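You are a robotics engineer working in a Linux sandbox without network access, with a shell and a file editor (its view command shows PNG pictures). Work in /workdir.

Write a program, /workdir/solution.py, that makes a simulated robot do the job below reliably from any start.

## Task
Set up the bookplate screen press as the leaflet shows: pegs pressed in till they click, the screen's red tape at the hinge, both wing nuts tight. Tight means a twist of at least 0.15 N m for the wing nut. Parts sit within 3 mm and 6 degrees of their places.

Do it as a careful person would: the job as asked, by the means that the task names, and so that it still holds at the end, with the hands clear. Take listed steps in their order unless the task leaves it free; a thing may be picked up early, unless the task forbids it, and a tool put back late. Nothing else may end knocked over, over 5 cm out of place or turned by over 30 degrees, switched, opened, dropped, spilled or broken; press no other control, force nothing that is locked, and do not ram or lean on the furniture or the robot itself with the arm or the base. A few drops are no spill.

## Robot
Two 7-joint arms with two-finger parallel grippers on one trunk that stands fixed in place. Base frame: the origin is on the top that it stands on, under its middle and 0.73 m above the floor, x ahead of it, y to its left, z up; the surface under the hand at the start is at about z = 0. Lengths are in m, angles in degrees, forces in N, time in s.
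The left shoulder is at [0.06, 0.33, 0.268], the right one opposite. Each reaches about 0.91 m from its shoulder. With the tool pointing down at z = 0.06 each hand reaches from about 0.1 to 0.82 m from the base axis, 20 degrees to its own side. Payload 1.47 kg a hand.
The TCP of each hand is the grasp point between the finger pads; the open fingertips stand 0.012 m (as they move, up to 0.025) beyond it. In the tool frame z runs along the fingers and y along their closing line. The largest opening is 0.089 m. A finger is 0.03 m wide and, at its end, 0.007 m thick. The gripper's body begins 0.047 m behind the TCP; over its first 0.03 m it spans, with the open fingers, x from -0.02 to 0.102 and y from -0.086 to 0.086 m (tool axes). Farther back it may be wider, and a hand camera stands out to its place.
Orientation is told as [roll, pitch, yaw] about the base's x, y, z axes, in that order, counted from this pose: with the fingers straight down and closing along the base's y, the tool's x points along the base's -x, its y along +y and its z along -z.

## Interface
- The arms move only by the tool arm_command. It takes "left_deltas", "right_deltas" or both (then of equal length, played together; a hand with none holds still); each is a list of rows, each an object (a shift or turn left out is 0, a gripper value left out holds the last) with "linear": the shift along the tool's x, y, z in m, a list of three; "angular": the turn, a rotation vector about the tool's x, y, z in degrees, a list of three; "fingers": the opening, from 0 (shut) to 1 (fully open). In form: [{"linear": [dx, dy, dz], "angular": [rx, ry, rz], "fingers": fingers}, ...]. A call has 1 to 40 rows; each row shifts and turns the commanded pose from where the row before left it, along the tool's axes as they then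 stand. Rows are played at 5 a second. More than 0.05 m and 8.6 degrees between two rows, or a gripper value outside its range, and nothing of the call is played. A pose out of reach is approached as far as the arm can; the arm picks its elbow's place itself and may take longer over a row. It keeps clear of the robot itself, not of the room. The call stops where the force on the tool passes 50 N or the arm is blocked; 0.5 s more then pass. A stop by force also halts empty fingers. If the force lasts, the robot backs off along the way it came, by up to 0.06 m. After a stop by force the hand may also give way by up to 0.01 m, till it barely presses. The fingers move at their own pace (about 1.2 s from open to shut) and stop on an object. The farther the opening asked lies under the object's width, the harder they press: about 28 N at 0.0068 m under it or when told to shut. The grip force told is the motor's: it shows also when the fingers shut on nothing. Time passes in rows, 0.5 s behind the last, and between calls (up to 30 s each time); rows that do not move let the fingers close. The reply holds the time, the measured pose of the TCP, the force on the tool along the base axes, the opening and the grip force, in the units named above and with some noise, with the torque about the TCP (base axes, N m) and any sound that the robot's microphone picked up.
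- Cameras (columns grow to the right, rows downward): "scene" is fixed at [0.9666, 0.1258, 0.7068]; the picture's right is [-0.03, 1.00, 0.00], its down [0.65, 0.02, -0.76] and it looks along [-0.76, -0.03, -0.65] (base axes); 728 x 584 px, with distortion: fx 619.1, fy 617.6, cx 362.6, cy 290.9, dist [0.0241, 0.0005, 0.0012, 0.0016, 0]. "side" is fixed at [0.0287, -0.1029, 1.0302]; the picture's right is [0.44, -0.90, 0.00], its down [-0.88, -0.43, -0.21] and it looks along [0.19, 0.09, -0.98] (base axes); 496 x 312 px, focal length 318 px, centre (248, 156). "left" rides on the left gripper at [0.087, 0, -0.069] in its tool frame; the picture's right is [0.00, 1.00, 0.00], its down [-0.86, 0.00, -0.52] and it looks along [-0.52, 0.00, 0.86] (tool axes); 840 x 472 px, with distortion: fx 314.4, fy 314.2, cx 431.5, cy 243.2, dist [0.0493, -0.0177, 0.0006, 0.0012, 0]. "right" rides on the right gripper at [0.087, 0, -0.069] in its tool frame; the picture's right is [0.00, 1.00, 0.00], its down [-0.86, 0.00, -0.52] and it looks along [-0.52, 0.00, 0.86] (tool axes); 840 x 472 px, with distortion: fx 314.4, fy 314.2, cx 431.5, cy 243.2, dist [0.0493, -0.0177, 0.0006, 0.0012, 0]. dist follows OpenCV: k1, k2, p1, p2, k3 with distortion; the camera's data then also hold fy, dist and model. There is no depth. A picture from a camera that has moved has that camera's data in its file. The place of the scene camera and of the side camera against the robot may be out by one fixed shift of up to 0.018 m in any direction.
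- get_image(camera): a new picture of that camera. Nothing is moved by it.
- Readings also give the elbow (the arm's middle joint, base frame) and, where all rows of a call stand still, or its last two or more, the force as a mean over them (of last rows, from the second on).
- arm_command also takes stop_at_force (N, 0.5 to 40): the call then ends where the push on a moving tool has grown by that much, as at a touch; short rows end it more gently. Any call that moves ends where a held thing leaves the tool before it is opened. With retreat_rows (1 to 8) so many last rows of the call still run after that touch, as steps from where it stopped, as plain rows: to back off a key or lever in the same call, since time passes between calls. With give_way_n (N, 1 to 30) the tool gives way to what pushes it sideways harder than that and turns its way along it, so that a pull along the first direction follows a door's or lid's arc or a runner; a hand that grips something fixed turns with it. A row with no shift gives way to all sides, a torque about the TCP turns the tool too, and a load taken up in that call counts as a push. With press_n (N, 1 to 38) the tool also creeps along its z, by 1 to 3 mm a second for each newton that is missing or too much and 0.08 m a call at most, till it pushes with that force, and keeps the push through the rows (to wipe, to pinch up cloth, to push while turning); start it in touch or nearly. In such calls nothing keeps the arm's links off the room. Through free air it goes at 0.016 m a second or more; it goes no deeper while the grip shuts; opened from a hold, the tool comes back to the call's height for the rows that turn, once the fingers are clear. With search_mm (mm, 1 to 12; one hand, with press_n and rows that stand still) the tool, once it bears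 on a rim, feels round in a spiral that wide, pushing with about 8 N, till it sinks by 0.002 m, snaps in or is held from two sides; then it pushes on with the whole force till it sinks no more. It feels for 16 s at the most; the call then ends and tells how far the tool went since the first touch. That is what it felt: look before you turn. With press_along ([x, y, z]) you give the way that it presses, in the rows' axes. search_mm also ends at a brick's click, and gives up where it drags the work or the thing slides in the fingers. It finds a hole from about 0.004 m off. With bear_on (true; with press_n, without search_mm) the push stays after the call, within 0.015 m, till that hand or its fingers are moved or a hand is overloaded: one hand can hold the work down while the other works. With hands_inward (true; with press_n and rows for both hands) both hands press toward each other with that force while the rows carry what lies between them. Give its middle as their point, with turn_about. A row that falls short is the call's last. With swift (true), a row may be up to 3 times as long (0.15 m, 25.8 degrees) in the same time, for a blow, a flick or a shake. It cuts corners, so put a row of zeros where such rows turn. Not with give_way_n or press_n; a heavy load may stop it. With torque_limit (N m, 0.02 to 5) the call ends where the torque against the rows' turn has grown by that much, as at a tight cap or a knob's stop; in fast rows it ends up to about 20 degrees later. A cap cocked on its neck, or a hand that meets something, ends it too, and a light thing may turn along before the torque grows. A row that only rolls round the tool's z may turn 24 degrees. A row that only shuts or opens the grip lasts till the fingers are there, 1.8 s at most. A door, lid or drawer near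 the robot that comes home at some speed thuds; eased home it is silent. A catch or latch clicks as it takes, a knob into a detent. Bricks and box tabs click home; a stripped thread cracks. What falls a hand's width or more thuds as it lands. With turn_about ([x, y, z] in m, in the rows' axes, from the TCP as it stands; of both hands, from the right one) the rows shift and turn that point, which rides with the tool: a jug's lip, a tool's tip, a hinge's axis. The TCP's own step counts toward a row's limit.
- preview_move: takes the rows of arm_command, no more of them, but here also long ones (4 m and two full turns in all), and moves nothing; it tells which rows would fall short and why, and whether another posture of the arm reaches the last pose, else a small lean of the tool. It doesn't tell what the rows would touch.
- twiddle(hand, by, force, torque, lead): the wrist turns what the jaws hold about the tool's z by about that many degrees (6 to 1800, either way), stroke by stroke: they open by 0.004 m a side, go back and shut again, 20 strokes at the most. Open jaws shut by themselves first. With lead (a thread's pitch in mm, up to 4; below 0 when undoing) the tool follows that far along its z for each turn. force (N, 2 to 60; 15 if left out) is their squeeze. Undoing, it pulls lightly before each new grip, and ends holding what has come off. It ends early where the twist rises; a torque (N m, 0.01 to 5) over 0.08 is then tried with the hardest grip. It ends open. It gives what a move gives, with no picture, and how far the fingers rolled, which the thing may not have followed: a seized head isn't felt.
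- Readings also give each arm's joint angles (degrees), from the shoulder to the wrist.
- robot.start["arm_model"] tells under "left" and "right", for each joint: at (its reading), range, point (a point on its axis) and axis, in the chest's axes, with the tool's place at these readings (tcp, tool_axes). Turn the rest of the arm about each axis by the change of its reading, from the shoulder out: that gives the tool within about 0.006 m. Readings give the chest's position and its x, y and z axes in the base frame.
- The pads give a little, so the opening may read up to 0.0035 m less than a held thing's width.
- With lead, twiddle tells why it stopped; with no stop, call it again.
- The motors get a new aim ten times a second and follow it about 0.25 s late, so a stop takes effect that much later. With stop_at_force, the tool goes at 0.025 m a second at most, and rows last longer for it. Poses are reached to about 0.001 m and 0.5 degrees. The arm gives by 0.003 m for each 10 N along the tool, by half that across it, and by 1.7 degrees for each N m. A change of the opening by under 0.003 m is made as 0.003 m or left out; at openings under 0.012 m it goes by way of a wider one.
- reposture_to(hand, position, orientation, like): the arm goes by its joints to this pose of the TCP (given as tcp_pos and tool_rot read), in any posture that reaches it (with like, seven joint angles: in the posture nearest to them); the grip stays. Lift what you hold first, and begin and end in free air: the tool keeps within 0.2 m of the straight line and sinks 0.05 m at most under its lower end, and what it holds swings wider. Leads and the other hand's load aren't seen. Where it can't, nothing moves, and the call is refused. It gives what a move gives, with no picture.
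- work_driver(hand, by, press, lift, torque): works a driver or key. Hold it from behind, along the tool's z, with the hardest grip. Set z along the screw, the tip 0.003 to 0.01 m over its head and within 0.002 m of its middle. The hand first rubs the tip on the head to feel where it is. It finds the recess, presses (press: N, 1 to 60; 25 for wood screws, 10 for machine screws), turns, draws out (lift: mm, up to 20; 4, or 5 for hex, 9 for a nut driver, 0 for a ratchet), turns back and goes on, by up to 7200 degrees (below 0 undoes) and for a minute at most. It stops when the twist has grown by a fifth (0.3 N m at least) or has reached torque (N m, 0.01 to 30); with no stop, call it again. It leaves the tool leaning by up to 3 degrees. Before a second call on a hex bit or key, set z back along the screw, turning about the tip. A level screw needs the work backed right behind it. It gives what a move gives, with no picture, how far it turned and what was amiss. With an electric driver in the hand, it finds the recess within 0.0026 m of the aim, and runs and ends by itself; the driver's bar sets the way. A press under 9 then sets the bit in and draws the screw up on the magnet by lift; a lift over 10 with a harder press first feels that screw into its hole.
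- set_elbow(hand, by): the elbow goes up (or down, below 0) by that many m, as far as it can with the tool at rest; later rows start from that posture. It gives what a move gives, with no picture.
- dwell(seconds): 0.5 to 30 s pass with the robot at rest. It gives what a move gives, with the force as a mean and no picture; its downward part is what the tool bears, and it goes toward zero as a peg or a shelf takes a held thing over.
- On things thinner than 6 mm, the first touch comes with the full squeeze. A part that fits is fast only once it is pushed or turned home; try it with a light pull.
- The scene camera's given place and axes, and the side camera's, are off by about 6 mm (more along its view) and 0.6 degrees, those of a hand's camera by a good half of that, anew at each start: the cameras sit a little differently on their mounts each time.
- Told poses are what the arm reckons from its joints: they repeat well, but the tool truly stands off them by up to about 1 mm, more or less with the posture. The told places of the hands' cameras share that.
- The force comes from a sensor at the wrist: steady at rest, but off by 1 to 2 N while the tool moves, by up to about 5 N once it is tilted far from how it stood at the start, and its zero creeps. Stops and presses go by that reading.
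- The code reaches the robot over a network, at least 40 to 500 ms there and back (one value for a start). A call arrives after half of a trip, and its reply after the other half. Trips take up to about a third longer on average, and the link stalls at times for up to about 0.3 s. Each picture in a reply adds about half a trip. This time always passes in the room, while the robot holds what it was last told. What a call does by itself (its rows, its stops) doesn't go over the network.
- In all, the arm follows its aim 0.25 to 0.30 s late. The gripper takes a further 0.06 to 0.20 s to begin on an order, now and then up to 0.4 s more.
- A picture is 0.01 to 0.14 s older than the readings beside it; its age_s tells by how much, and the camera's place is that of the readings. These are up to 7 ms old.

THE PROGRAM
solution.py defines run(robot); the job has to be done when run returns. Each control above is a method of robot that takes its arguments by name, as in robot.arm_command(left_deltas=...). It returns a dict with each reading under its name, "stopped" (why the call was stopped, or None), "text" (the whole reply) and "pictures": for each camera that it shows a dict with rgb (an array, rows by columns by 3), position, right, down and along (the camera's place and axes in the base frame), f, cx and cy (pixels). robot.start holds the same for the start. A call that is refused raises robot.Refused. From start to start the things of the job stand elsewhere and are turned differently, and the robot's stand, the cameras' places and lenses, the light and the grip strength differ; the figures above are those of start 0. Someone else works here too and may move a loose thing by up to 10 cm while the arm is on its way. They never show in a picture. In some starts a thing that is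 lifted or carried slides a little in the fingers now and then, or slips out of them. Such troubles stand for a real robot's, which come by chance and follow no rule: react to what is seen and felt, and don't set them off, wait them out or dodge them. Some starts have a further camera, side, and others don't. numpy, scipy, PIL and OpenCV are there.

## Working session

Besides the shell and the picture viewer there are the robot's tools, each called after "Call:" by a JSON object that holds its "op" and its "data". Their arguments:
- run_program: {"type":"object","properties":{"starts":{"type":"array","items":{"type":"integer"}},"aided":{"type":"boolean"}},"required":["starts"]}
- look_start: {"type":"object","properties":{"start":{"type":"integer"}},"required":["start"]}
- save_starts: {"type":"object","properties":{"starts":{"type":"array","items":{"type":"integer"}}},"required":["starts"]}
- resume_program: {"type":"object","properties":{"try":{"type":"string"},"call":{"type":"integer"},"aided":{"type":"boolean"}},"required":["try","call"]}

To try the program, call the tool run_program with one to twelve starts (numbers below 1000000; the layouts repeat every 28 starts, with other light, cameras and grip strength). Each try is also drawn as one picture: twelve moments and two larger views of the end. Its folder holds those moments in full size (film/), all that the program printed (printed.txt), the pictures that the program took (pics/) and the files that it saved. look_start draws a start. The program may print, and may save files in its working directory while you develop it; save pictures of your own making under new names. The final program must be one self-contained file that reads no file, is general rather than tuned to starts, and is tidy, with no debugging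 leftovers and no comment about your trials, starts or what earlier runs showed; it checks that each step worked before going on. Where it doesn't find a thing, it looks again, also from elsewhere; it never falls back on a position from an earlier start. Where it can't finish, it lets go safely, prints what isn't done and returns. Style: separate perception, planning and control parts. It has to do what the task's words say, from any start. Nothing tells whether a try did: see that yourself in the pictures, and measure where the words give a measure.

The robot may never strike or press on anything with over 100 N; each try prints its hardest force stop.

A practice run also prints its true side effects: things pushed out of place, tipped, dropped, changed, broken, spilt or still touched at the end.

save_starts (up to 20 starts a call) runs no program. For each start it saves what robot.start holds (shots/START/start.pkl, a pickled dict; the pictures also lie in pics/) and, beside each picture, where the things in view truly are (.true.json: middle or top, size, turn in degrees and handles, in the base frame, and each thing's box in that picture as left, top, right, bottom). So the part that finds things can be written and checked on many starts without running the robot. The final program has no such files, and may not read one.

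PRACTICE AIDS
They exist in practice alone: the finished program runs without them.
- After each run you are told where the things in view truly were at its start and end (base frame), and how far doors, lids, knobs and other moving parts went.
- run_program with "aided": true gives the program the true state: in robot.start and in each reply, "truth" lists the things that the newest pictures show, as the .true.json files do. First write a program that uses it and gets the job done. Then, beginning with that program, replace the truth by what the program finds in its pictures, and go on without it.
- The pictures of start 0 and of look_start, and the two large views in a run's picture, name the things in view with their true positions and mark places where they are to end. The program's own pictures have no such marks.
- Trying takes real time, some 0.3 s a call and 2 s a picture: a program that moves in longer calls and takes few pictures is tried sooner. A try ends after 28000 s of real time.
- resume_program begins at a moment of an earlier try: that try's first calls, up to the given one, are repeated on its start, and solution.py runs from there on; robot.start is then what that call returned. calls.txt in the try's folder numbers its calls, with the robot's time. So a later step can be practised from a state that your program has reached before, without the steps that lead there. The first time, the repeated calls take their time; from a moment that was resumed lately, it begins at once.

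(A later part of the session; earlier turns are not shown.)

View /workdir/runs/056_start347/film.png

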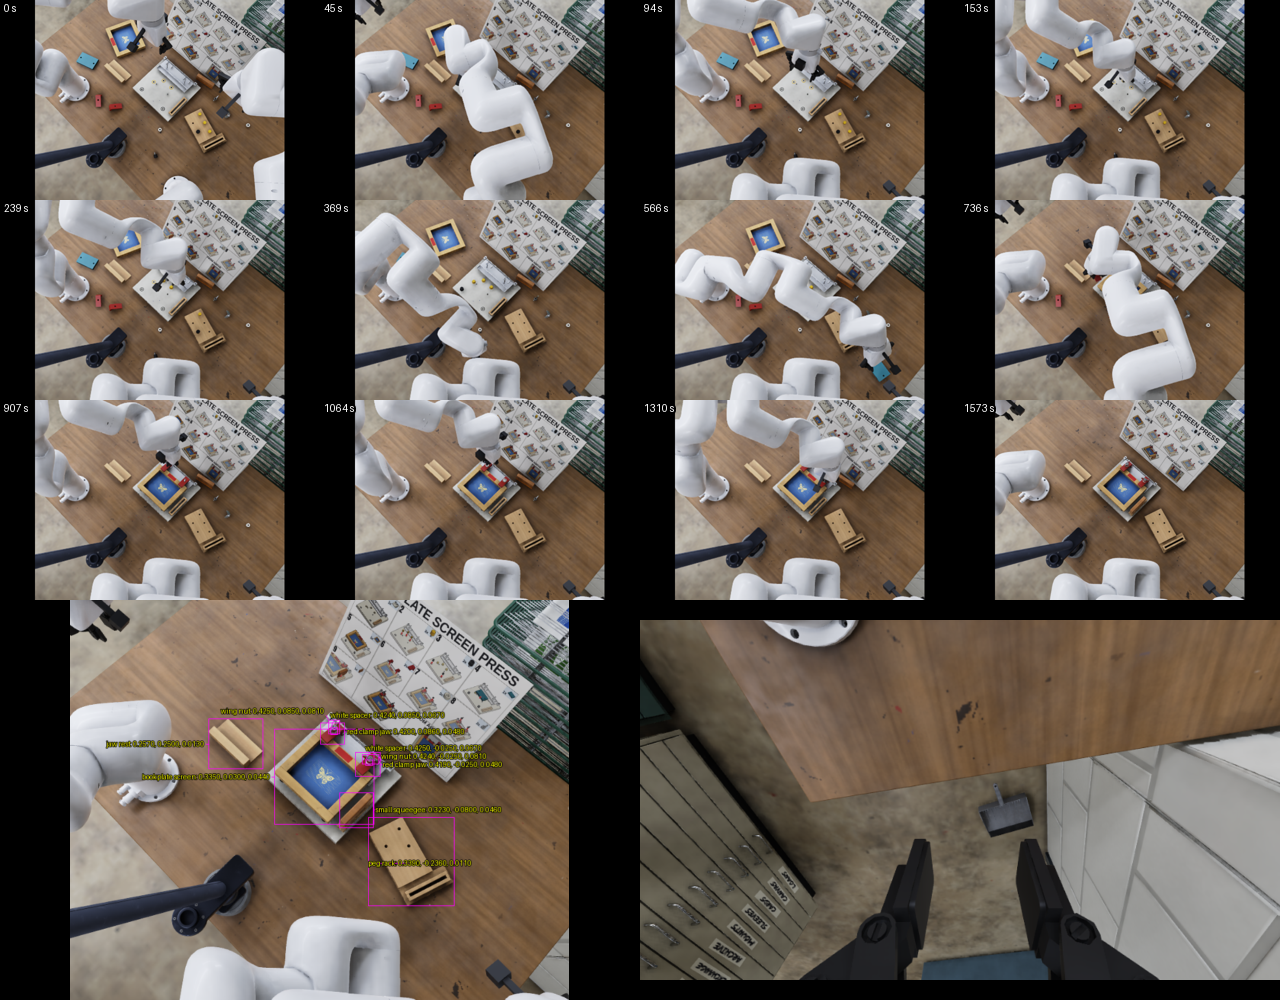

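```bash
cd /workdir; awk 'NR>=150 && NR<=380{printf "%s:%s:%s ",$1,$2,substr($4,1,3)} ' runs/056_start347/calls.txt; echo; head -3 runs/056_start347/calls.txt; grep -v -E "s (arm_command|dwell|get_image|reposture_to)$" runs/056_start347/calls.txt | head -20; grep -c "did not reach" runs/0[345]*/printed.txt | grep -v ":0"; grep -h "out of reach" runs/0[345]*/trace.txt | cut -c1-420
```

```text
150:230.0:arm 151:231.0:arm 152:232.1:arm 153:233.3:arm 154:234.6:arm 155:235.7:arm 156:237.0:dwe 157:237.3:get 158:239.2:rep 159:241.7:rep 160:243.6:rep 161:245.1:arm 162:246.4:dwe 163:246.7:get 164:248.5:arm 165:250.9:arm 166:252.2:arm 167:253.9:arm 168:254.9:arm 169:256.2:arm 170:257.6:arm 171:258.9:rep 172:260.6:rep 173:262.4:rep 174:263.7:rep 175:265.0:dwe 176:265.4:get 177:267.0:arm 178:268.3:dwe 179:269.4:arm 180:270.5:arm 181:271.5:arm 182:272.6:arm 183:273.6:arm 184:274.7:arm 185:275.8:arm 186:276.8:arm 187:277.9:arm 188:278.9:arm 189:280.0:arm 190:281.1:arm 191:282.1:arm 192:283.2:arm 193:284.3:arm 194:285.3:arm 195:286.4:arm 196:287.4:arm 197:288.5:arm 198:290.3:arm 199:291.6:arm 200:292.6:arm 201:294.0:dwe 202:294.3:get 203:297.5:rep 204:299.2:rep 205:300.4:rep 206:301.6:arm 207:302.9:dwe 208:303.3:get 209:305.0:arm 210:307.5:arm 211:308.7:arm 212:310.4:arm 213:311.4:arm 214:312.7:arm 215:314.2:arm 216:315.4:rep 217:317.6:rep 218:319.8:rep 219:321.1:rep 220:322.4:dwe 221:322.8:get 222:324.4:arm 223:325.7:dwe 224:326.8:arm 225:328.6:arm 226:329.7:arm 227:330.7:arm 228:331.8:arm 229:332.9:arm 230:333.9:arm 231:335.0:arm 232:336.0:arm 233:337.1:arm 234:338.1:arm 235:339.2:arm 236:340.3:arm 237:341.3:arm 238:342.6:arm 239:343.9:arm 240:344.9:arm 241:346.2:dwe 242:346.6:get 243:349.5:rep 244:351.9:rep 245:355.0:arm 246:356.6:arm 247:357.9:dwe 248:358.2:get 249:360.0:arm 250:362.4:arm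 251:363.5:arm 252:364.8:arm 253:366.4:arm 254:367.5:arm 255:368.8:arm 256:370.2:arm 257:372.6:arm 258:374.0:dwe 259:375.0:arm 260:376.1:arm 261:377.9:arm 262:379.2:dwe 263:380.3:arm 264:381.3:arm 265:383.1:arm 266:384.5:dwe 267:385.5:arm 268:386.6:arm 269:388.4:arm 270:392.1:arm 271:393.6:arm 272:394.9:arm 273:396.1:arm 274:399.2:rep 275:400.5:dwe 276:400.9:get 277:405.0:rep 278:406.3:arm 279:407.6:dwe 280:407.9:get 281:409.6:arm 282:412.1:arm 283:413.4:arm 284:415.0:arm 285:416.1:arm 286:417.4:arm 287:418.8:arm 288:422.6:arm 289:424.3:rep 290:426.0:rep 291:427.3:rep 292:428.7:dwe 293:429.0:get 294:432.5:rep 295:435.6:rep 296:437.5:arm 297:438.8:dwe 298:439.2:get 299:442.1:arm 300:443.5:dwe 301:443.8:get 302:446.1:arm 303:447.5:dwe 304:447.8:get 305:449.2:arm 306:450.4:arm 307:451.7:arm 308:453.4:arm 309:454.6:arm 310:456.3:arm 311:457.6:arm 312:458.9:dwe 313:461.4:rep 314:464.0:rep 315:466.4:rep 316:470.0:rep 317:473.2:rep 318:474.5:rep 319:475.8:dwe 320:476.2:get 321:477.8:arm 322:479.1:dwe 323:480.2:arm 324:481.2:arm 325:482.3:arm 326:483.4:arm 327:484.4:arm 328:485.5:arm 329:486.6:arm 330:487.6:arm 331:488.7:arm 332:489.7:arm 333:490.8:arm 334:491.9:arm 335:492.9:arm 336:494.0:arm 337:495.0:arm 338:496.1:arm 339:497.2:arm 340:498.2:arm 341:499.3:arm 342:500.3:arm 343:501.6:arm 344:502.9:arm 345:503.9:arm 346:505.3:dwe 347:505.6:get 348:509.5:rep 349:511.4:rep 350:513.2:rep 351:514.8:rep 352:516.6:arm 353:518.0:dwe 354:518.3:get 355:520.0:arm 356:522.4:arm 357:524.5:arm 358:526.6:arm 359:527.7:arm 360:529.0:arm 361:531.2:arm 362:533.0:rep 363:535.4:rep 364:537.1:rep 365:539.8:rep 366:541.6:rep 367:543.6:rep 368:545.0:dwe 369:547.8:arm 370:548.9:arm 371:550.0:arm 372:551.0:arm 373:552.1:arm 374:553.1:arm 375:554.2:arm 376:555.3:arm 377:556.3:arm 378:557.4:arm 379:558.4:arm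 380:559.5:arm 
1 1.8 s reposture_to
2 3.6 s reposture_to
3 5.4 s reposture_to
runs/030_start153/printed.txt:1
runs/030_start167/printed.txt:2
runs/033_start169/printed.txt:1
runs/033_start172/printed.txt:1
runs/035_start220/printed.txt:2
runs/035_start223/printed.txt:2
runs/038_start224/printed.txt:1
runs/038_start226/printed.txt:4
runs/039_start241/printed.txt:6
runs/039_start244/printed.txt:1
runs/039_start245/printed.txt:4
runs/039_start246/printed.txt:1
runs/040_start236/printed.txt:1
runs/042_start236/printed.txt:4
runs/042_start251/printed.txt:2
runs/042_start252/printed.txt:1
runs/042_start256/printed.txt:3
runs/044_start260/printed.txt:2
runs/044_start263/printed.txt:1
runs/045_start273/printed.txt:1
runs/045_start280/printed.txt:4
runs/046_start270/printed.txt:3
runs/046_start280/printed.txt:2
runs/046_start283/printed.txt:3
runs/046_start284/printed.txt:1
runs/046_start287/printed.txt:2
runs/046_start289/printed.txt:2
runs/046_start290/printed.txt:5
runs/046_start292/printed.txt:1
runs/047_start295/printed.txt:1
runs/047_start298/printed.txt:3
runs/049_start308/printed.txt:1
runs/049_start311/printed.txt:1
runs/049_start312/printed.txt:1
runs/049_start315/printed.txt:1
runs/053_start1218/printed.txt:1
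runs/054_start331/printed.txt:1
runs/056_start347/printed.txt:4
runs/056_start349/printed.txt:1
1208 1588.8 arm_c l 2 {} p[175.6 -82.2 193.9] r[-45.0, -24.9, 50.0] F[-0.3, -1.8, 0.0] M[0.17, -0.03, 0.25]  w60.7/0.0 q[ 83 -10  11 144 -64  54  -2] {'left hand out of reach, approached as far as the arm can': "the arm would meet the robot's body; short by 0.018 m and 0.0 degrees)"}
1209 1589.6 arm_c l 9 {'stop_at_force': 8.0} p[175.5 -82.4 194. ] r[-45.0, -25.0, 50.1] F[-0.6, -2.0, -0.2] M[0.18, -0.08, 0.27]  w60.7/0.1 q[ 83 -10  11 144 -64  54  -2] {'left hand out of reach, approached as far as the arm can': "the arm would meet the robot's body; short by 0.004 m and 0.0 degrees)"}
403 578.3 arm_c r 4 {} p[158.9 285.2  53.8] r[-0.3, -30.4, 139.9] F[-1.4, -1.7, 9.5] M[-0.04, -0.03, 0.0]  w6.7/10.6 q[ 72  36   2 101  45  38  79] {'right hand out of reach, approached as far as the arm can': "the arm would meet the robot's body; short by 0.004 m and 0.0 degrees)"}
298 446.2 arm_c l 1 {} p[ 96.4 -61.6  75.2] r[-0.1, -30.1, 121.7] F[1.2, 1.0, -0.3] M[-0.09, 0.18, 0.13]  w29.7/0.1 q[ 76  20   3 117  10  71  16] {'left hand out of reach, approached as far as the arm can': '1: the arm would meet the other arm; short by 0.008 m and 6.0 degrees)'}
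529 795.4 arm_c l 8 {'stop_at_force': 8.0} p[-18.4 424.9  43.8] r[-0.1, -45.6, -22.8] F[-1.6, 0.3, 0.4] M[-0.01, -0.11, 0.07]  w64.8/0.1 q[-139   -2   -6  161    9   66    5] {'left hand out of reach, approached as far as the arm can': "the arm would meet the robot's body; short by 0.003 m and 0.0 degrees)"}
555 844.2 arm_c l 2 {'stop_at_force': 8.0} p[-16.9 417.6  48.6] r[-0.4, -38.3, -32.8] F[-1.2, 0.5, 0.5] M[-0.02, -0.1, 0.07]  w38.1/0.1 q[-134  -12   -6  167    4   64    5] {'left hand out of reach, approached as far as the arm can': "the arm would meet the robot's body; short by 0.004 m and 0.0 degrees)"}
565 862.3 arm_c l 4 {} p[ -8.4 414.9  37.2] r[0.0, -45.0, -48.2] F[-1.5, 0.0, 0.1] M[0.05, -0.11, 0.15]  w24.0/28.2 q[-127   -2   -4  162    1   64    1] {'left hand out of reach, approached as far as the arm can': "the arm would meet the robot's body; short by 0.004 m and 0.0 degrees)"}
567 864.8 arm_c l 7 {'stop_at_force': 8.0} p[ -8.5 415.   37.2] r[0.0, -45.0, -48.2] F[-1.6, 0.3, 0.0] M[0.0, -0.13, 0.15]  w24.0/28.1 q[-127   -2   -4  162    1   64    1] {'left hand out of reach, approached as far as the arm can': "the arm would meet the robot's body; short by 0.005 m and 0.0 degrees)"}
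580 945.3 arm_c l 16 {} p[146.7 375.5 153. ] r[1.5, -24.7, -160.2] F[-0.4, -0.5, -0.5] M[0.07, -0.03, -0.01]  w0.0/22.9 q[-25 -56  -1 170  -1  91  -4] {'left hand out of reach, approached as far as the arm can': "the arm would meet the robot's body; short by 0.006 m and 5.0 degrees)"}
627 835.4 arm_c r 8 {} p[-62.  -32.6 127. ] r[4.1, -21.4, 13.3] F[-0.2, -1.1, 0.0] M[0.15, -0.03, 0.06]  w24.4/0.1 q[126 -17  -2 153 -28  52 -50] {'right hand out of reach, approached as far as the arm can': "the arm would meet the robot's body; short by 0.008 m and 1.0 degrees)"}
734 1233.1 arm_c l 8 {} p[ 30.1 238.4 155.9] r[1.1, -24.5, 84.4] F[-0.3, -1.0, -0.4] M[0.17, -0.02, 0.01]  w27.9/0.0 q[ 76 -61  23 169  16  96 -14] {'left hand out of reach, approached as far as the arm can': "the arm would meet the robot's body; short by 0.008 m and 1.0 degrees)"}
777 1323.4 arm_c l 8 {} p[ 34.1 239.6 154.4] r[1.6, -24.2, 85.2] F[-0.1, -0.5, -0.7] M[0.11, 0.01, 0.01]  w27.9/0.0 q[ 77 -62  20 170  14  95 -13] {'left hand out of reach, approached as far as the arm can': "the arm would meet the robot's body; short by 0.009 m and 2.0 degrees)"}
287 481.5 arm_c l 8 {} p[ 95.8 -66.1 104.4] r[0.0, -30.0, 120.5] F[-0.5, 0.3, 1.0] M[-0.09, -0.09, 0.0]  w22.7/0.1 q[ 77  18   3 115   9  76  16] {'left hand out of reach, approached as far as the arm can': '4: the arm would meet the other arm; short by 0.005 m and 0.0 degrees)'}
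290 488.8 arm_c l 8 {} p[106.8 -85.5 143.7] r[0.1, -30.0, 120.5] F[-0.4, 0.0, 0.8] M[-0.05, -0.08, 0.0]  w22.7/0.0 q[ 58  20  22 107   3  83  20] {'left hand out of reach, approached as far as the arm can': '1: the arm would meet the other arm; short by 0.013 m and 2.0 degrees)'}
291 489.9 arm_c l 9 {'stop_at_force': 8.0} p[106.8 -85.5 143.7] r[0.1, -30.0, 120.5] F[-0.5, 0.0, 0.7] M[-0.05, -0.08, -0.01]  w22.7/0.0 q[ 58  20  22 107   3  83  20] {'left hand out of reach, approached as far as the arm can': '1: the arm would meet the other arm; short by 0.005 m and 0.0 degrees)'}
865 1233.5 arm_c r 8 {} p[  22.7 -240.4  120.6] r[-2.3, -23.6, -54.2] F[0.5, -0.9, -0.1] M[0.14, 0.07, 0.04]  w23.9/0.0 q[102 -56  16 174   9  85 -19] {'right hand out of reach, approached as far as the arm can': "the arm would meet the robot's body; short by 0.006 m and 2.0 degrees)"}
322 413.0 arm_c l 8 {} p[  19.2 -101.5  111. ] r[4.7, -23.1, 146.5] F[0.5, 0.0, -0.1] M[-0.01, 0.08, 0.02]  w30.8/0.0 q[ 74  10  12 126  23  57  39] {'left hand out of reach, approached as far as the arm can': '8: the arm would meet the other arm; short by 0.008 m and 1.0 degrees)'}
323 414.3 arm_c l 9 {'stop_at_force': 8.0} p[  23.8 -103.7  122.3] r[4.8, -23.0, 146.5] F[0.8, 0.1, 0.0] M[-0.02, 0.13, 0.03]  w30.8/0.1 q[ 74  10  12 124  22  59  39] {'left hand out of reach, approached as far as the arm can': '3: the arm would meet the other arm; short by 0.003 m and 0.0 degrees)'}
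325 416.9 arm_c l 8 {} p[  23.6 -103.6  122.2] r[4.8, -23.0, 146.5] F[0.9, -0.1, 0.0] M[0.0, 0.14, 0.01]  w30.8/0.0 q[ 74  10  12 124  22  59  39] {'left hand out of reach, approached as far as the arm can': '1: the arm would meet the other arm; short by 0.007 m and 5.0 degrees)'}
326 417.8 arm_c l 9 {'stop_at_force': 8.0} p[  24.5 -103.1  122.3] r[4.8, -23.0, 146.5] F[1.0, 0.3, 0.2] M[-0.06, 0.14, 0.04]  w30.8/0.2 q[ 74  10  12 124  22  59  39] {'left hand out of reach, approached as far as the arm can': '1: the arm would meet the other arm; short by 0.004 m and 0.0 degrees)'}
329 427.3 arm_c l 24 {} p[  67.5 -101.2   67. ] r[4.5, 43.9, -36.9] F[0.9, 0.0, 1.1] M[-0.11, 0.04, 0.08]  w30.8/0.0 q[  61   36   18  101   14   82 -146] {'left hand out of reach, approached as far as the arm can': '4: the arm would meet the other arm; short by 0.008 m and 6.0 degrees)'}
330 428.2 arm_c l 9 {'stop_at_force': 8.0} p[  68.2 -102.    68.3] r[4.5, 43.8, -36.9] F[0.8, -0.3, 0.8] M[-0.06, 0.05, 0.06]  w30.8/0.0 q[  61   36   18  101   14   82 -145] {'left hand out of reach, approached as far as the arm can': '1: the arm would meet the other arm; short by 0.004 m and 0.0 degrees)'}
334 436.8 arm_c l 14 {} p[ 91.9 -75.1 100.1] r[8.2, -17.6, 86.8] F[0.8, 0.0, 0.6] M[-0.03, 0.12, 0.05]  w30.8/0.0 q[ 74  13   9 122   4  64 -11] {'left hand out of reach, approached as far as the arm can': '3: the arm would meet the other arm; short by 0.019 m and 3.0 degrees)'}
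424 710.9 arm_c r 8 {} p[349.2 335.8  86.9] r[-3.8, 37.3, -157.1] F[0.2, -0.5, -0.2] M[0.04, 0.04, 0.03]  w24.1/27.4 q[ 83  46 -17  87 -35  24  78] {'right hand out of reach, approached as far as the arm can': '6: the arm would meet the other arm; short by 0.007 m and 2.0 degrees)'}
428 717.8 arm_c r 8 {} p[350.5 328.5 103.5] r[-2.1, 39.0, -156.8] F[0.3, -0.2, -0.6] M[0.02, 0.02, 0.01]  w24.1/27.9 q[ 85  44 -19  89 -36  26  80] {'right hand out of reach, approached as far as the arm can': '3: the arm would meet the other arm; short by 0.005 m and 1.0 degrees)'}
432 724.5 arm_c r 8 {} p[353.2 323.4 112.9] r[-0.2, 40.2, -156.1] F[0.5, 0.0, -0.8] M[0.01, 0.02, 0.0]  w24.1/28.1 q[ 86  42 -20  89 -38  28  81] {'right hand out of reach, approached as far as the arm can': '3: the arm would meet the other arm; short by 0.007 m and 1.0 degrees)'}
436 730.7 arm_c r 8 {} p[357.1 319.7 118.7] r[0.7, 41.2, -155.9] F[0.1, 0.0, -0.3] M[-0.04, 0.04, -0.03]  w24.1/27.4 q[ 87  42 -21  90 -39  28  82] {'right hand out of reach, approached as far as the arm can': '3: the arm would meet the other arm; short by 0.006 m and 0.0 degrees)'}
437 731.9 arm_c r 24 {'stop_at_force': 8.0} p[356.2 320.4 119.5] r[0.6, 41.1, -155.9] F[0.2, 0.4, -0.4] M[-0.06, 0.01, -0.05]  w24.1/27.7 q[ 87  42 -21  90 -39  28  82] {'right hand out of reach, approached as far as the arm can': '1: the arm would meet the other arm; short by 0.005 m and 0.0 degrees)'}
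633 1055.0 arm_c l 16 {} p[108.  -70.   92.8] r[-0.9, -14.6, 80.2] F[-0.1, -0.4, 0.5] M[0.05, -0.03, 0.03]  w0.0/22.9 q[ 81   9   5 128  -6  57 -10] {'left hand out of reach, approached as far as the arm can': '4: the arm would meet the other arm; short by 0.006 m and 2.0 degrees)'}
641 1074.5 arm_c l 16 {} p[ 91.2 -80.6  71.1] r[0.2, -12.6, 101.8] F[0.2, -0.5, 0.5] M[0.06, 0.01, 0.03]  w22.7/0.1 q[ 78  12   7 128   0  52   7] {'left hand out of reach, approached as far as the arm can': '1: the arm would meet the other arm; short by 0.001 m and 5.0 degrees)'}
642 1075.7 arm_c l 9 {'stop_at_force': 8.0} p[ 91.6 -80.5  73.1] r[0.2, -12.6, 101.9] F[0.1, -0.3, 0.3] M[0.04, 0.0, 0.02]  w22.7/0.1 q[ 78  12   7 128   0  52   7] {'left hand out of reach, approached as far as the arm can': '1: the arm would meet the other arm; short by 0.003 m and 0.0 degrees)'}
647 1026.0 arm_c r 8 {} p[  -1.2 -254.6  149.7] r[0.0, -25.1, -62.0] F[-0.3, 0.8, -0.4] M[-0.16, -0.02, -0.03]  w22.8/0.1 q[117 -56   6 170   6  91   0] {'right hand out of reach, approached as far as the arm can': "the arm would meet the robot's body; short by 0.004 m and 2.0 degrees)"}
492 698.7 arm_c l 16 {} p[128.9 -85.8  93.2] r[-0.3, -22.6, 108.7] F[0.3, -0.3, 0.1] M[0.01, 0.03, 0.02]  w44.1/0.0 q[ 68  19  12 115  -1  69   9] {'left hand out of reach, approached as far as the arm can': '15: the arm would meet the other arm; short by 0.01 m and 3.0 degrees)'}
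493 701.9 arm_c l 9 {'stop_at_force': 8.0} p[ 133.8 -100.8  130.6] r[-0.2, -22.5, 108.8] F[0.4, -0.3, 0.1] M[0.0, 0.04, 0.02]  w44.1/0.0 q[ 38  24  46 109 -13  77  19] {'left hand out of reach, approached as far as the arm can': '9: the arm would meet the other arm; short by 0.005 m and 0.0 degrees)'}
495 703.2 arm_c l 8 {} p[ 133.9 -100.6  130.5] r[-0.2, -22.6, 108.8] F[0.3, -0.3, 0.1] M[0.0, 0.03, 0.01]  w44.1/0.0 q[ 38  24  46 109 -13  77  19] {'left hand out of reach, approached as far as the arm can': '1: the arm would meet the other arm; short by 0.009 m and 1.0 degrees)'}
496 704.1 arm_c l 9 {'stop_at_force': 8.0} p[ 133.9 -100.6  131.6] r[-0.2, -22.5, 108.8] F[0.1, -0.2, 0.0] M[-0.01, 0.01, 0.0]  w44.1/0.1 q[ 38  24  46 109 -13  77  19] {'left hand out of reach, approached as far as the arm can': '1: the arm would meet the other arm; short by 0.004 m and 0.0 degrees)'}
< truncated lines 81-88 >
718 1119.1 arm_c r 8 {} p[370.6 213.2 150.6] r[0.4, 45.0, 173.5] F[-0.4, 0.3, 0.0] M[-0.04, -0.02, -0.02]  w16.0/28.1 q[ 69  31   5  96 -57  60 114] {'right hand out of reach, approached as far as the arm can': '3: the arm would meet the other arm; short by 0.011 m and 0.0 degrees)', 'head pan, tilt': [8.1, 62.6]}
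719 1120.2 arm_c r 31 {'stop_at_force': 8.0} p[370.6 213.2 150.6] r[0.4, 45.0, 173.5] F[-0.4, 0.4, 0.0] M[-0.05, -0.02, -0.03]  w16.0/27.3 q[ 69  31   5  96 -57  60 114] {'right hand out of reach, approached as far as the arm can': '1: the arm would meet the other arm; short by 0.005 m and 0.0 degrees)', 'head pan, tilt': [8.1, 62.6]}
290 436.3 arm_c l 8 {} p[ 94.3 -66.   98.4] r[0.0, -30.1, 120.8] F[0.1, 0.0, 0.0] M[-0.03, 0.0, 0.0]  w24.4/0.0 q[ 77  19   2 115  10  75  16] {'left hand out of reach, approached as far as the arm can': '5: the arm would meet the other arm; short by 0.006 m and 0.0 degrees)'}
633 1043.4 arm_c l 8 {} p[112.7 410.6 152.6] r[0.1, -24.9, -128.7] F[0.2, -0.2, -0.4] M[-0.02, 0.03, -0.01]  w38.0/0.0 q[  28 -116  -58  162  -38  133   79] {'left hand out of reach, approached as far as the arm can': "the arm would meet the robot's body; short by 0.007 m and 4.0 degrees)"}
496 636.1 arm_c r 8 {} p[175.1 154.8 143. ] r[-0.7, 22.9, -159.3] F[0.2, 0.1, -0.4] M[-0.02, 0.04, -0.02]  w24.0/27.9 q[ 80   6   2 129 -34  38  87] {'right hand out of reach, approached as far as the arm can': '6: the arm would meet the other arm; short by 0.006 m and 0.0 degrees)'}
498 638.0 arm_c r 7 {'stop_at_force': 8.0} p[175.  155.  143.5] r[-0.7, 22.9, -159.3] F[0.2, 0.2, -0.2] M[-0.04, 0.04, -0.03]  w24.0/27.7 q[ 80   6   2 129 -33  38  87] {'right hand out of reach, approached as far as the arm can': '1: the arm would meet the other arm; short by 0.004 m and 0.0 degrees)'}
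499 638.8 arm_c r 9 {'stop_at_force': 8.0} p[175.  155.1 143.5] r[-0.7, 22.9, -159.3] F[0.2, 0.3, -0.4] M[-0.05, 0.04, -0.03]  w24.0/27.9 q[ 80   6   2 129 -33  38  87] {'right hand out of reach, approached as far as the arm can': '1: the arm would meet the other arm; short by 0.005 m and 0.0 degrees)'}
181 273.5 arm_c l 16 {} p[135.3  44.5 205.6] r[-24.0, -33.3, 58.7] F[0.5, -0.2, -0.3] M[0.04, 0.02, 0.02]  w44.9/0.1 q[ 86 -20  14 144 -31  78 -17] {'left hand out of reach, approached as far as the arm can': "the arm would meet the robot's body; short by 0.005 m and 3.0 degrees)"}
567 767.6 arm_c l 16 {} p[ 166.8 -180.6  217. ] r[1.2, 35.9, 18.8] F[-1.1, 0.2, -1.0] M[-0.05, -0.11, 0.03]  w24.2/28.1 q[  60   14    5  106   37   71 -113] {'left hand out of reach, approached as far as the arm can': '2: the arm would meet the other arm; short by 0.004 m and 3.0 degrees)'}
570 769.8 arm_c l 16 {} p[ 166.6 -180.5  216.9] r[1.2, 36.0, 18.7] F[-1.0, 0.3, -1.0] M[-0.06, -0.1, 0.04]  w24.2/27.8 q[  60   14    5  106   37   71 -113] {'left hand out of reach, approached as far as the arm can': '1: the arm would meet the other arm; short by 0.012 m and 7.0 degrees)'}
507 793.8 arm_c r 9 {'stop_at_force': 8.0} p[262.1 326.  184.1] r[-1.2, -7.8, -160.9] F[0.2, 0.2, -1.6] M[-0.05, 0.05, 0.01]  w0.0/22.9 q[69 63  4 27  3 94 52] {'right hand out of reach, approached as far as the arm can': 'row 4 (row 4: the arm is stretched; short by 0.006 m and 0.0 degrees)'}
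642 1009.7 arm_c l 8 {} p[ 314.3 -265.4  104.2] r[0.0, -29.9, -16.4] F[0.3, -1.0, 0.9] M[0.15, 0.1, 0.04]  w38.1/0.2 q[ 71  33   1  98 -42  39 -93] {'left hand out of reach, approached as far as the arm can': '4: the arm would meet the other arm; short by 0.005 m and 0.0 degrees)'}
1154 1896.7 arm_c l 8 {} p[114.4 -56.3 114.1] r[0.8, -27.4, 102.3] F[-0.2, -1.2, 0.2] M[0.14, -0.02, -0.04]  w45.0/0.1 q[ 67  16  14 116  -1  76   5] {'left hand out of reach, approached as far as the arm can': '8: the arm would meet the other arm; short by 0.027 m and 2.0 degrees)'}
325 453.7 arm_c l 8 {} p[ 108.3 -138.4  128.7] r[-0.1, 0.0, -119.2] F[0.4, 0.0, 0.3] M[0.02, 0.06, -0.04]  w14.9/0.0 q[ 64   8  20 125  -4  47 148] {'left hand out of reach, approached as far as the arm can': '1: the arm would meet the other arm; short by 0.006 m and 0.0 degrees)'}
326 454.6 arm_c l 9 {'stop_at_force': 8.0} p[ 108.6 -138.3  129.9] r[-0.1, 0.0, -119.2] F[0.5, -0.1, 0.2] M[0.04, 0.08, -0.03]  w14.9/0.0 q[ 64   8  20 125  -4  48 148] {'left hand out of reach, approached as far as the arm can': '1: the arm would meet the other arm; short by 0.004 m and 0.0 degrees)'}
544 908.3 arm_c r 8 {} p[ -19.9 -206.2   91.9] r[4.2, -37.6, -97.9] F[-0.4, 0.2, -0.1] M[-0.02, -0.05, 0.03]  w32.0/0.0 q[102 -18   4 162  12  73  15] {'right hand out of reach, approached as far as the arm can': "the arm would meet the robot's body; short by 0.008 m and 6.0 degrees)"}
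545 909.3 arm_c r 9 {'stop_at_force': 8.0} p[ -19.4 -204.9   93.2] r[4.2, -37.6, -98.0] F[-0.2, 0.1, -0.2] M[-0.02, -0.02, 0.01]  w32.0/0.1 q[102 -18   4 161  12  74  15] {'right hand out of reach, approached as far as the arm can': "the arm would meet the robot's body; short by 0.004 m and 0.0 degrees)"}
809 1511.2 arm_c r 8 {} p[351.8 307.1 126.5] r[0.4, 45.0, -151.1] F[-1.2, -0.3, -0.1] M[0.05, -0.12, -0.04]  w38.1/0.1 q[ 66  36   5  95 -71  32  98] {'right hand out of reach, approached as far as the arm can': '1: the arm would meet the other arm; short by 0.004 m and 0.0 degrees)'}
810 1512.2 arm_c r 9 {'stop_at_force': 8.0} p[350.5 306.  127.5] r[0.4, 45.0, -151.1] F[-1.2, -0.1, -0.2] M[0.04, -0.14, -0.06]  w38.1/0.1 q[ 66  36   5  95 -71  32  98] {'right hand out of reach, approached as far as the arm can': '1: the arm would meet the other arm; short by 0.003 m and 0.0 degrees)'}
812 1514.3 arm_c r 8 {} p[350.9 305.9 127.6] r[0.4, 45.0, -151.1] F[-1.3, -0.1, -0.3] M[0.05, -0.16, -0.06]  w38.1/0.0 q[ 66  36   5  95 -71  32  98] {'right hand out of reach, approached as far as the arm can': '1: the arm would meet the other arm; short by 0.007 m and 2.0 degrees)'}
813 1515.4 arm_c r 9 {'stop_at_force': 8.0} p[350.9 305.9 127.6] r[0.4, 45.0, -151.1] F[-1.3, -0.1, -0.1] M[0.03, -0.14, -0.06]  w38.1/0.0 q[ 66  36   5  95 -71  32  98] {'right hand out of reach, approached as far as the arm can': '1: the arm would meet the other arm; short by 0.005 m and 0.0 degrees)'}
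579 895.2 arm_c l 8 {} p[ 329.2 -310.6   82.6] r[0.1, -30.1, -16.2] F[0.2, 1.0, 0.7] M[-0.05, 0.13, -0.07]  w68.3/0.2 q[ 72  44   0  85 -40  41 -95] {'left hand out of reach, approached as far as the arm can': '7: the arm would meet the other arm; short by 0.008 m and 0.0 degrees)'}
942 1598.5 arm_c r 8 {} p[372.7 347.4 115. ] r[0.2, 44.0, -155.2] F[0.6, 0.0, 0.0] M[-0.02, 0.1, 0.02]  w53.8/27.3 q[ 74  46  -5  80 -56  34  89] {'right hand out of reach, approached as far as the arm can': ' 6: the arm would meet the other arm; short by 0.01 m and 0.0 degrees)'}
144 225.9 arm_c r 8 {} p[83.4 95.  88.9] r[-0.8, -15.5, -121.9] F[0.1, -0.2, 0.1] M[0.04, 0.01, -0.01]  w23.7/0.0 q[ 76  13   7 124   7  57  21] {'right hand out of reach, approached as far as the arm can': '7: the arm would meet the other arm; short by 0.005 m and 1.0 degrees)'}
145 228.4 arm_c r 9 {'stop_at_force': 8.0} p[ 89.2 103.8 126.2] r[-0.9, -15.5, -122.0] F[0.1, -0.2, 0.1] M[0.04, 0.0, -0.02]  w23.7/0.1 q[ 76  11   7 119   7  64  22] {'right hand out of reach, approached as far as the arm can': '9: the arm would meet the other arm; short by 0.005 m and 0.0 degrees)'}
356 534.9 arm_c r 8 {} p[368.3 240.  115.7] r[-2.5, 40.9, 168.4] F[0.1, 0.3, -0.3] M[-0.05, -0.01, -0.02]  w44.8/0.0 q[ 81  39 -11  90 -43  54 111] {'right hand out of reach, approached as far as the arm can': '7: the arm would meet the other arm; short by 0.005 m and 2.0 degrees)'}
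357 535.8 arm_c r 9 {'stop_at_force': 8.0} p[367.2 239.8 116. ] r[-2.5, 40.8, 168.3] F[0.1, 0.3, -0.3] M[-0.06, -0.03, -0.04]  w44.8/0.0 q[ 81  39 -11  90 -43  54 111] {'right hand out of reach, approached as far as the arm can': '1: the arm would meet the other arm; short by 0.004 m and 0.0 degrees)'}
359 538.5 arm_c r 8 {} p[367.3 239.7 115.9] r[-2.5, 40.8, 168.2] F[0.1, 0.2, -0.3] M[-0.05, -0.02, -0.02]  w44.8/0.1 q[ 81  39 -11  90 -43  54 111] {'right hand out of reach, approached as far as the arm can': '1: the arm would meet the other arm; short by 0.003 m and 3.0 degrees)'}
360 539.4 arm_c r 9 {'stop_at_force': 8.0} p[367.3 239.7 115.9] r[-2.5, 40.8, 168.2] F[0.0, 0.2, -0.3] M[-0.05, -0.03, -0.02]  w44.8/0.0 q[ 81  39 -11  90 -43  54 111] {'right hand out of reach, approached as far as the arm can': '1: the arm would meet the other arm; short by 0.005 m and 0.0 degrees)'}
292 525.2 arm_c l 8 {} p[ 158.8 -183.3  146.7] r[0.7, 39.0, 11.4] F[0.2, 0.0, -0.4] M[0.06, 0.03, -0.04]  w23.9/27.9 q[  60   23    5  106   39   68 -124] {'left hand out of reach, approached as far as the arm can': '7: the arm would meet the other arm; short by 0.011 m and 0.0 degrees)'}
294 527.4 arm_c l 7 {'stop_at_force': 8.0} p[ 158.7 -183.4  147.7] r[0.7, 39.0, 11.5] F[0.2, 0.0, -0.7] M[0.06, 0.05, -0.04]  w23.9/28.2 q[  60   23    5  106   39   68 -124] {'left hand out of reach, approached as far as the arm can': '1: the arm would meet the other arm; short by 0.004 m and 0.0 degrees)'}
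631 1110.8 arm_c l 8 {} p[ 423.7 -280.   131.8] r[-24.7, 51.6, 142.8] F[-1.1, -0.2, -0.6] M[0.01, -0.09, 0.04]  w54.0/27.5 q[ 71  42  -1  86 -74  50  96] {'left hand out of reach, approached as far as the arm can': '2: the arm would meet the other arm; short by 0.012 m and 3.0 degrees)'}
635 1116.3 arm_c l 8 {} p[ 423.3 -285.5  150.4] r[-22.3, 53.0, 146.0] F[-0.7, -0.3, -0.8] M[0.03, -0.08, 0.06]  w54.0/27.2 q[ 71  41  -1  85 -72  51  96] {'left hand out of reach, approached as far as the arm can': '2: the arm would meet the other arm; short by 0.011 m and 2.0 degrees)'}
492 746.2 arm_c r 8 {} p[359.7 346.  147.9] r[0.6, 46.0, -152.7] F[0.7, -0.6, -2.6] M[0.18, -0.12, 0.11]  w54.1/27.0 q[ 75  41  -5  84 -58  34  89] {'right hand out of reach, approached as far as the arm can': '6: the arm would meet the other arm; short by 0.027 m and 0.0 degrees)'}
597 990.7 arm_c r 8 {} p[338.5 188.4 196.6] r[6.0, 47.4, -171.3] F[-0.4, -0.4, 0.0] M[0.02, -0.06, 0.03]  w32.0/0.0 q[ 71  18   5 109 -61  57 107] {'right hand out of reach, approached as far as the arm can': '4: the arm would meet the other arm; short by 0.009 m and 1.0 degrees)'}
598 991.5 arm_c r 9 {'stop_at_force': 8.0} p[338.5 188.3 196.6] r[6.0, 47.3, -171.2] F[-0.4, -0.2, -0.2] M[0.0, -0.07, 0.02]  w32.0/0.0 q[ 71  18   5 109 -61  57 107] {'right hand out of reach, approached as far as the arm can': '1: the arm would meet the other arm; short by 0.005 m and 0.0 degrees)'}
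616 1071.1 arm_c r 16 {} p[321.  198.4 132.6] r[2.1, -34.4, -6.8] F[-0.5, -0.4, -0.1] M[0.04, -0.08, 0.04]  w68.6/0.2 q[ 72  25   2 106 -46  51 -70] {'right hand out of reach, approached as far as the arm can': '6: the arm would meet the other arm; short by 0.007 m and 5.0 degrees)'}
617 1074.3 arm_c r 9 {'stop_at_force': 8.0} p[298.5 199.  165.3] r[2.1, -34.4, -6.8] F[-0.6, -0.2, -0.4] M[0.01, -0.11, 0.02]  w68.6/0.1 q[112  26 -41 107 -23  47 -84] {'right hand out of reach, approached as far as the arm can': '9: the arm would meet the other arm; short by 0.005 m and 0.0 degrees)'}
621 1082.4 arm_c r 8 {} p[334.5 199.6 133.6] r[2.1, 37.3, -178.7] F[-0.4, -0.2, -0.5] M[0.02, -0.11, 0.03]  w68.6/0.1 q[ 78  26  -6 106 -47  49 104] {'right hand out of reach, approached as far as the arm can': '8: the arm would meet the other arm; short by 0.018 m and 2.0 degrees)'}
622 1085.0 arm_c r 9 {'stop_at_force': 8.0} p[312.8 200.2 162.4] r[2.1, 37.3, -178.6] F[-0.7, 0.1, -0.6] M[-0.02, -0.13, 0.0]  w68.6/0.0 q[ 67  22  10 105 -51  56 106] {'right hand out of reach, approached as far as the arm can': '8: the arm would meet the other arm; short by 0.003 m and 0.0 degrees)'}
624 1088.5 arm_c r 16 {} p[313.1 203.5 157.9] r[17.9, 33.3, -149.4] F[-0.7, -0.3, -0.3] M[0.03, -0.13, 0.02]  w68.6/0.0 q[ 38  30  45 104 -66  66  89] {'right hand out of reach, approached as far as the arm can': '5: the arm would meet the other arm; short by 0.001 m and 6.0 degrees)'}
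625 1089.3 arm_c r 9 {'stop_at_force': 8.0} p[313.1 203.5 158. ] r[17.9, 33.3, -149.5] F[-0.5, -0.3, -0.5] M[0.02, -0.13, 0.02]  w68.6/0.0 q[ 38  30  45 104 -66  66  89] {'right hand out of reach, approached as far as the arm can': '1: the arm would meet the other arm; short by 0.005 m and 0.0 degrees)'}
627 1091.3 arm_c r 8 {} p[313.1 203.5 158. ] r[17.9, 33.3, -149.5] F[-0.4, -0.2, -0.4] M[0.01, -0.1, 0.01]  w68.6/0.0 q[ 38  30  45 104 -66  66  89] {'right hand out of reach, approached as far as the arm can': '1: the arm would meet the other arm; short by 0.007 m and 1.0 degrees)'}
628 1092.1 arm_c r 9 {'stop_at_force': 8.0} p[313.1 203.5 158. ] r[17.9, 33.3, -149.5] F[-0.6, -0.2, -0.4] M[0.02, -0.11, 0.02]  w68.6/0.1 q[ 38  30  45 104 -66  66  89] {'right hand out of reach, approached as far as the arm can': '1: the arm would meet the other arm; short by 0.005 m and 0.0 degrees)'}
680 1147.8 arm_c l 8 {} p[182.5 -55.2 128.7] r[-18.3, -36.1, 120.8] F[0.5, -0.3, 0.2] M[-0.03, 0.05, 0.03]  w8.0/28.1 q[ 75  26   2 100  -8  93  15] {'left hand out of reach, approached as far as the arm can': '4: the arm would meet the other arm; short by 0.008 m and 0.0 degrees)'}
455 698.8 arm_c r 8 {} p[352.3 151.  140.2] r[-0.4, 45.0, 149.6] F[0.0, -0.6, 0.5] M[0.09, 0.05, 0.05]  w22.0/0.1 q[ 76  31  -2  96 -45  73 126] {'right hand out of reach, approached as far as the arm can': ' 3: the arm would meet the other arm; short by 0.01 m and 0.0 degrees)'}
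456 699.7 arm_c r 9 {'stop_at_force': 8.0} p[352.2 150.9 140.3] r[-0.4, 45.0, 149.6] F[0.0, -0.3, 0.7] M[0.07, 0.08, 0.02]  w22.0/0.0 q[ 76  31  -2  96 -45  73 126] {'right hand out of reach, approached as far as the arm can': '1: the arm would meet the other arm; short by 0.005 m and 0.0 degrees)'}
477 776.8 arm_c r 16 {} p[418.1 268.  169.9] r[8.4, 57.5, -163.1] F[0.9, 0.4, 0.1] M[-0.05, 0.14, -0.02]  w8.0/27.8 q[ 78  37 -10  91 -70  48 108] {'right hand out of reach, approached as far as the arm can': '6: the arm would meet the other arm; short by 0.011 m and 5.0 degrees)'}
480 779.7 arm_c r 8 {} p[417.8 267.7 169.9] r[8.5, 57.4, -163.1] F[0.7, 0.6, 0.0] M[-0.07, 0.11, -0.06]  w8.0/27.8 q[ 78  37 -10  91 -70  48 108] {'right hand out of reach, approached as far as the arm can': '1: the arm would meet the other arm; short by 0.015 m and 1.0 degrees)'}
587 963.4 arm_c r 16 {} p[353.2 179.8 158.3] r[23.1, 38.1, -158.2] F[0.1, 0.8, -0.4] M[-0.08, 0.03, -0.06]  w54.0/27.5 q[ 84  26 -12 102 -46  59  87] {'right hand out of reach, approached as far as the arm can': '2: the arm would meet the other arm; short by 0.009 m and 3.0 degrees)'}
493 817.5 arm_c l 10 {} p[ 37.2 240.2 154.2] r[-0.4, -24.4, 76.5] F[1.4, 0.1, 0.0] M[-0.02, 0.19, 0.08]  w34.1/0.0 q[ 95 -59   9 170   5  93  -6] {'left hand out of reach, approached as far as the arm can': "the arm would meet the robot's body; short by 0.005 m and 1.0 degrees)"}
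```

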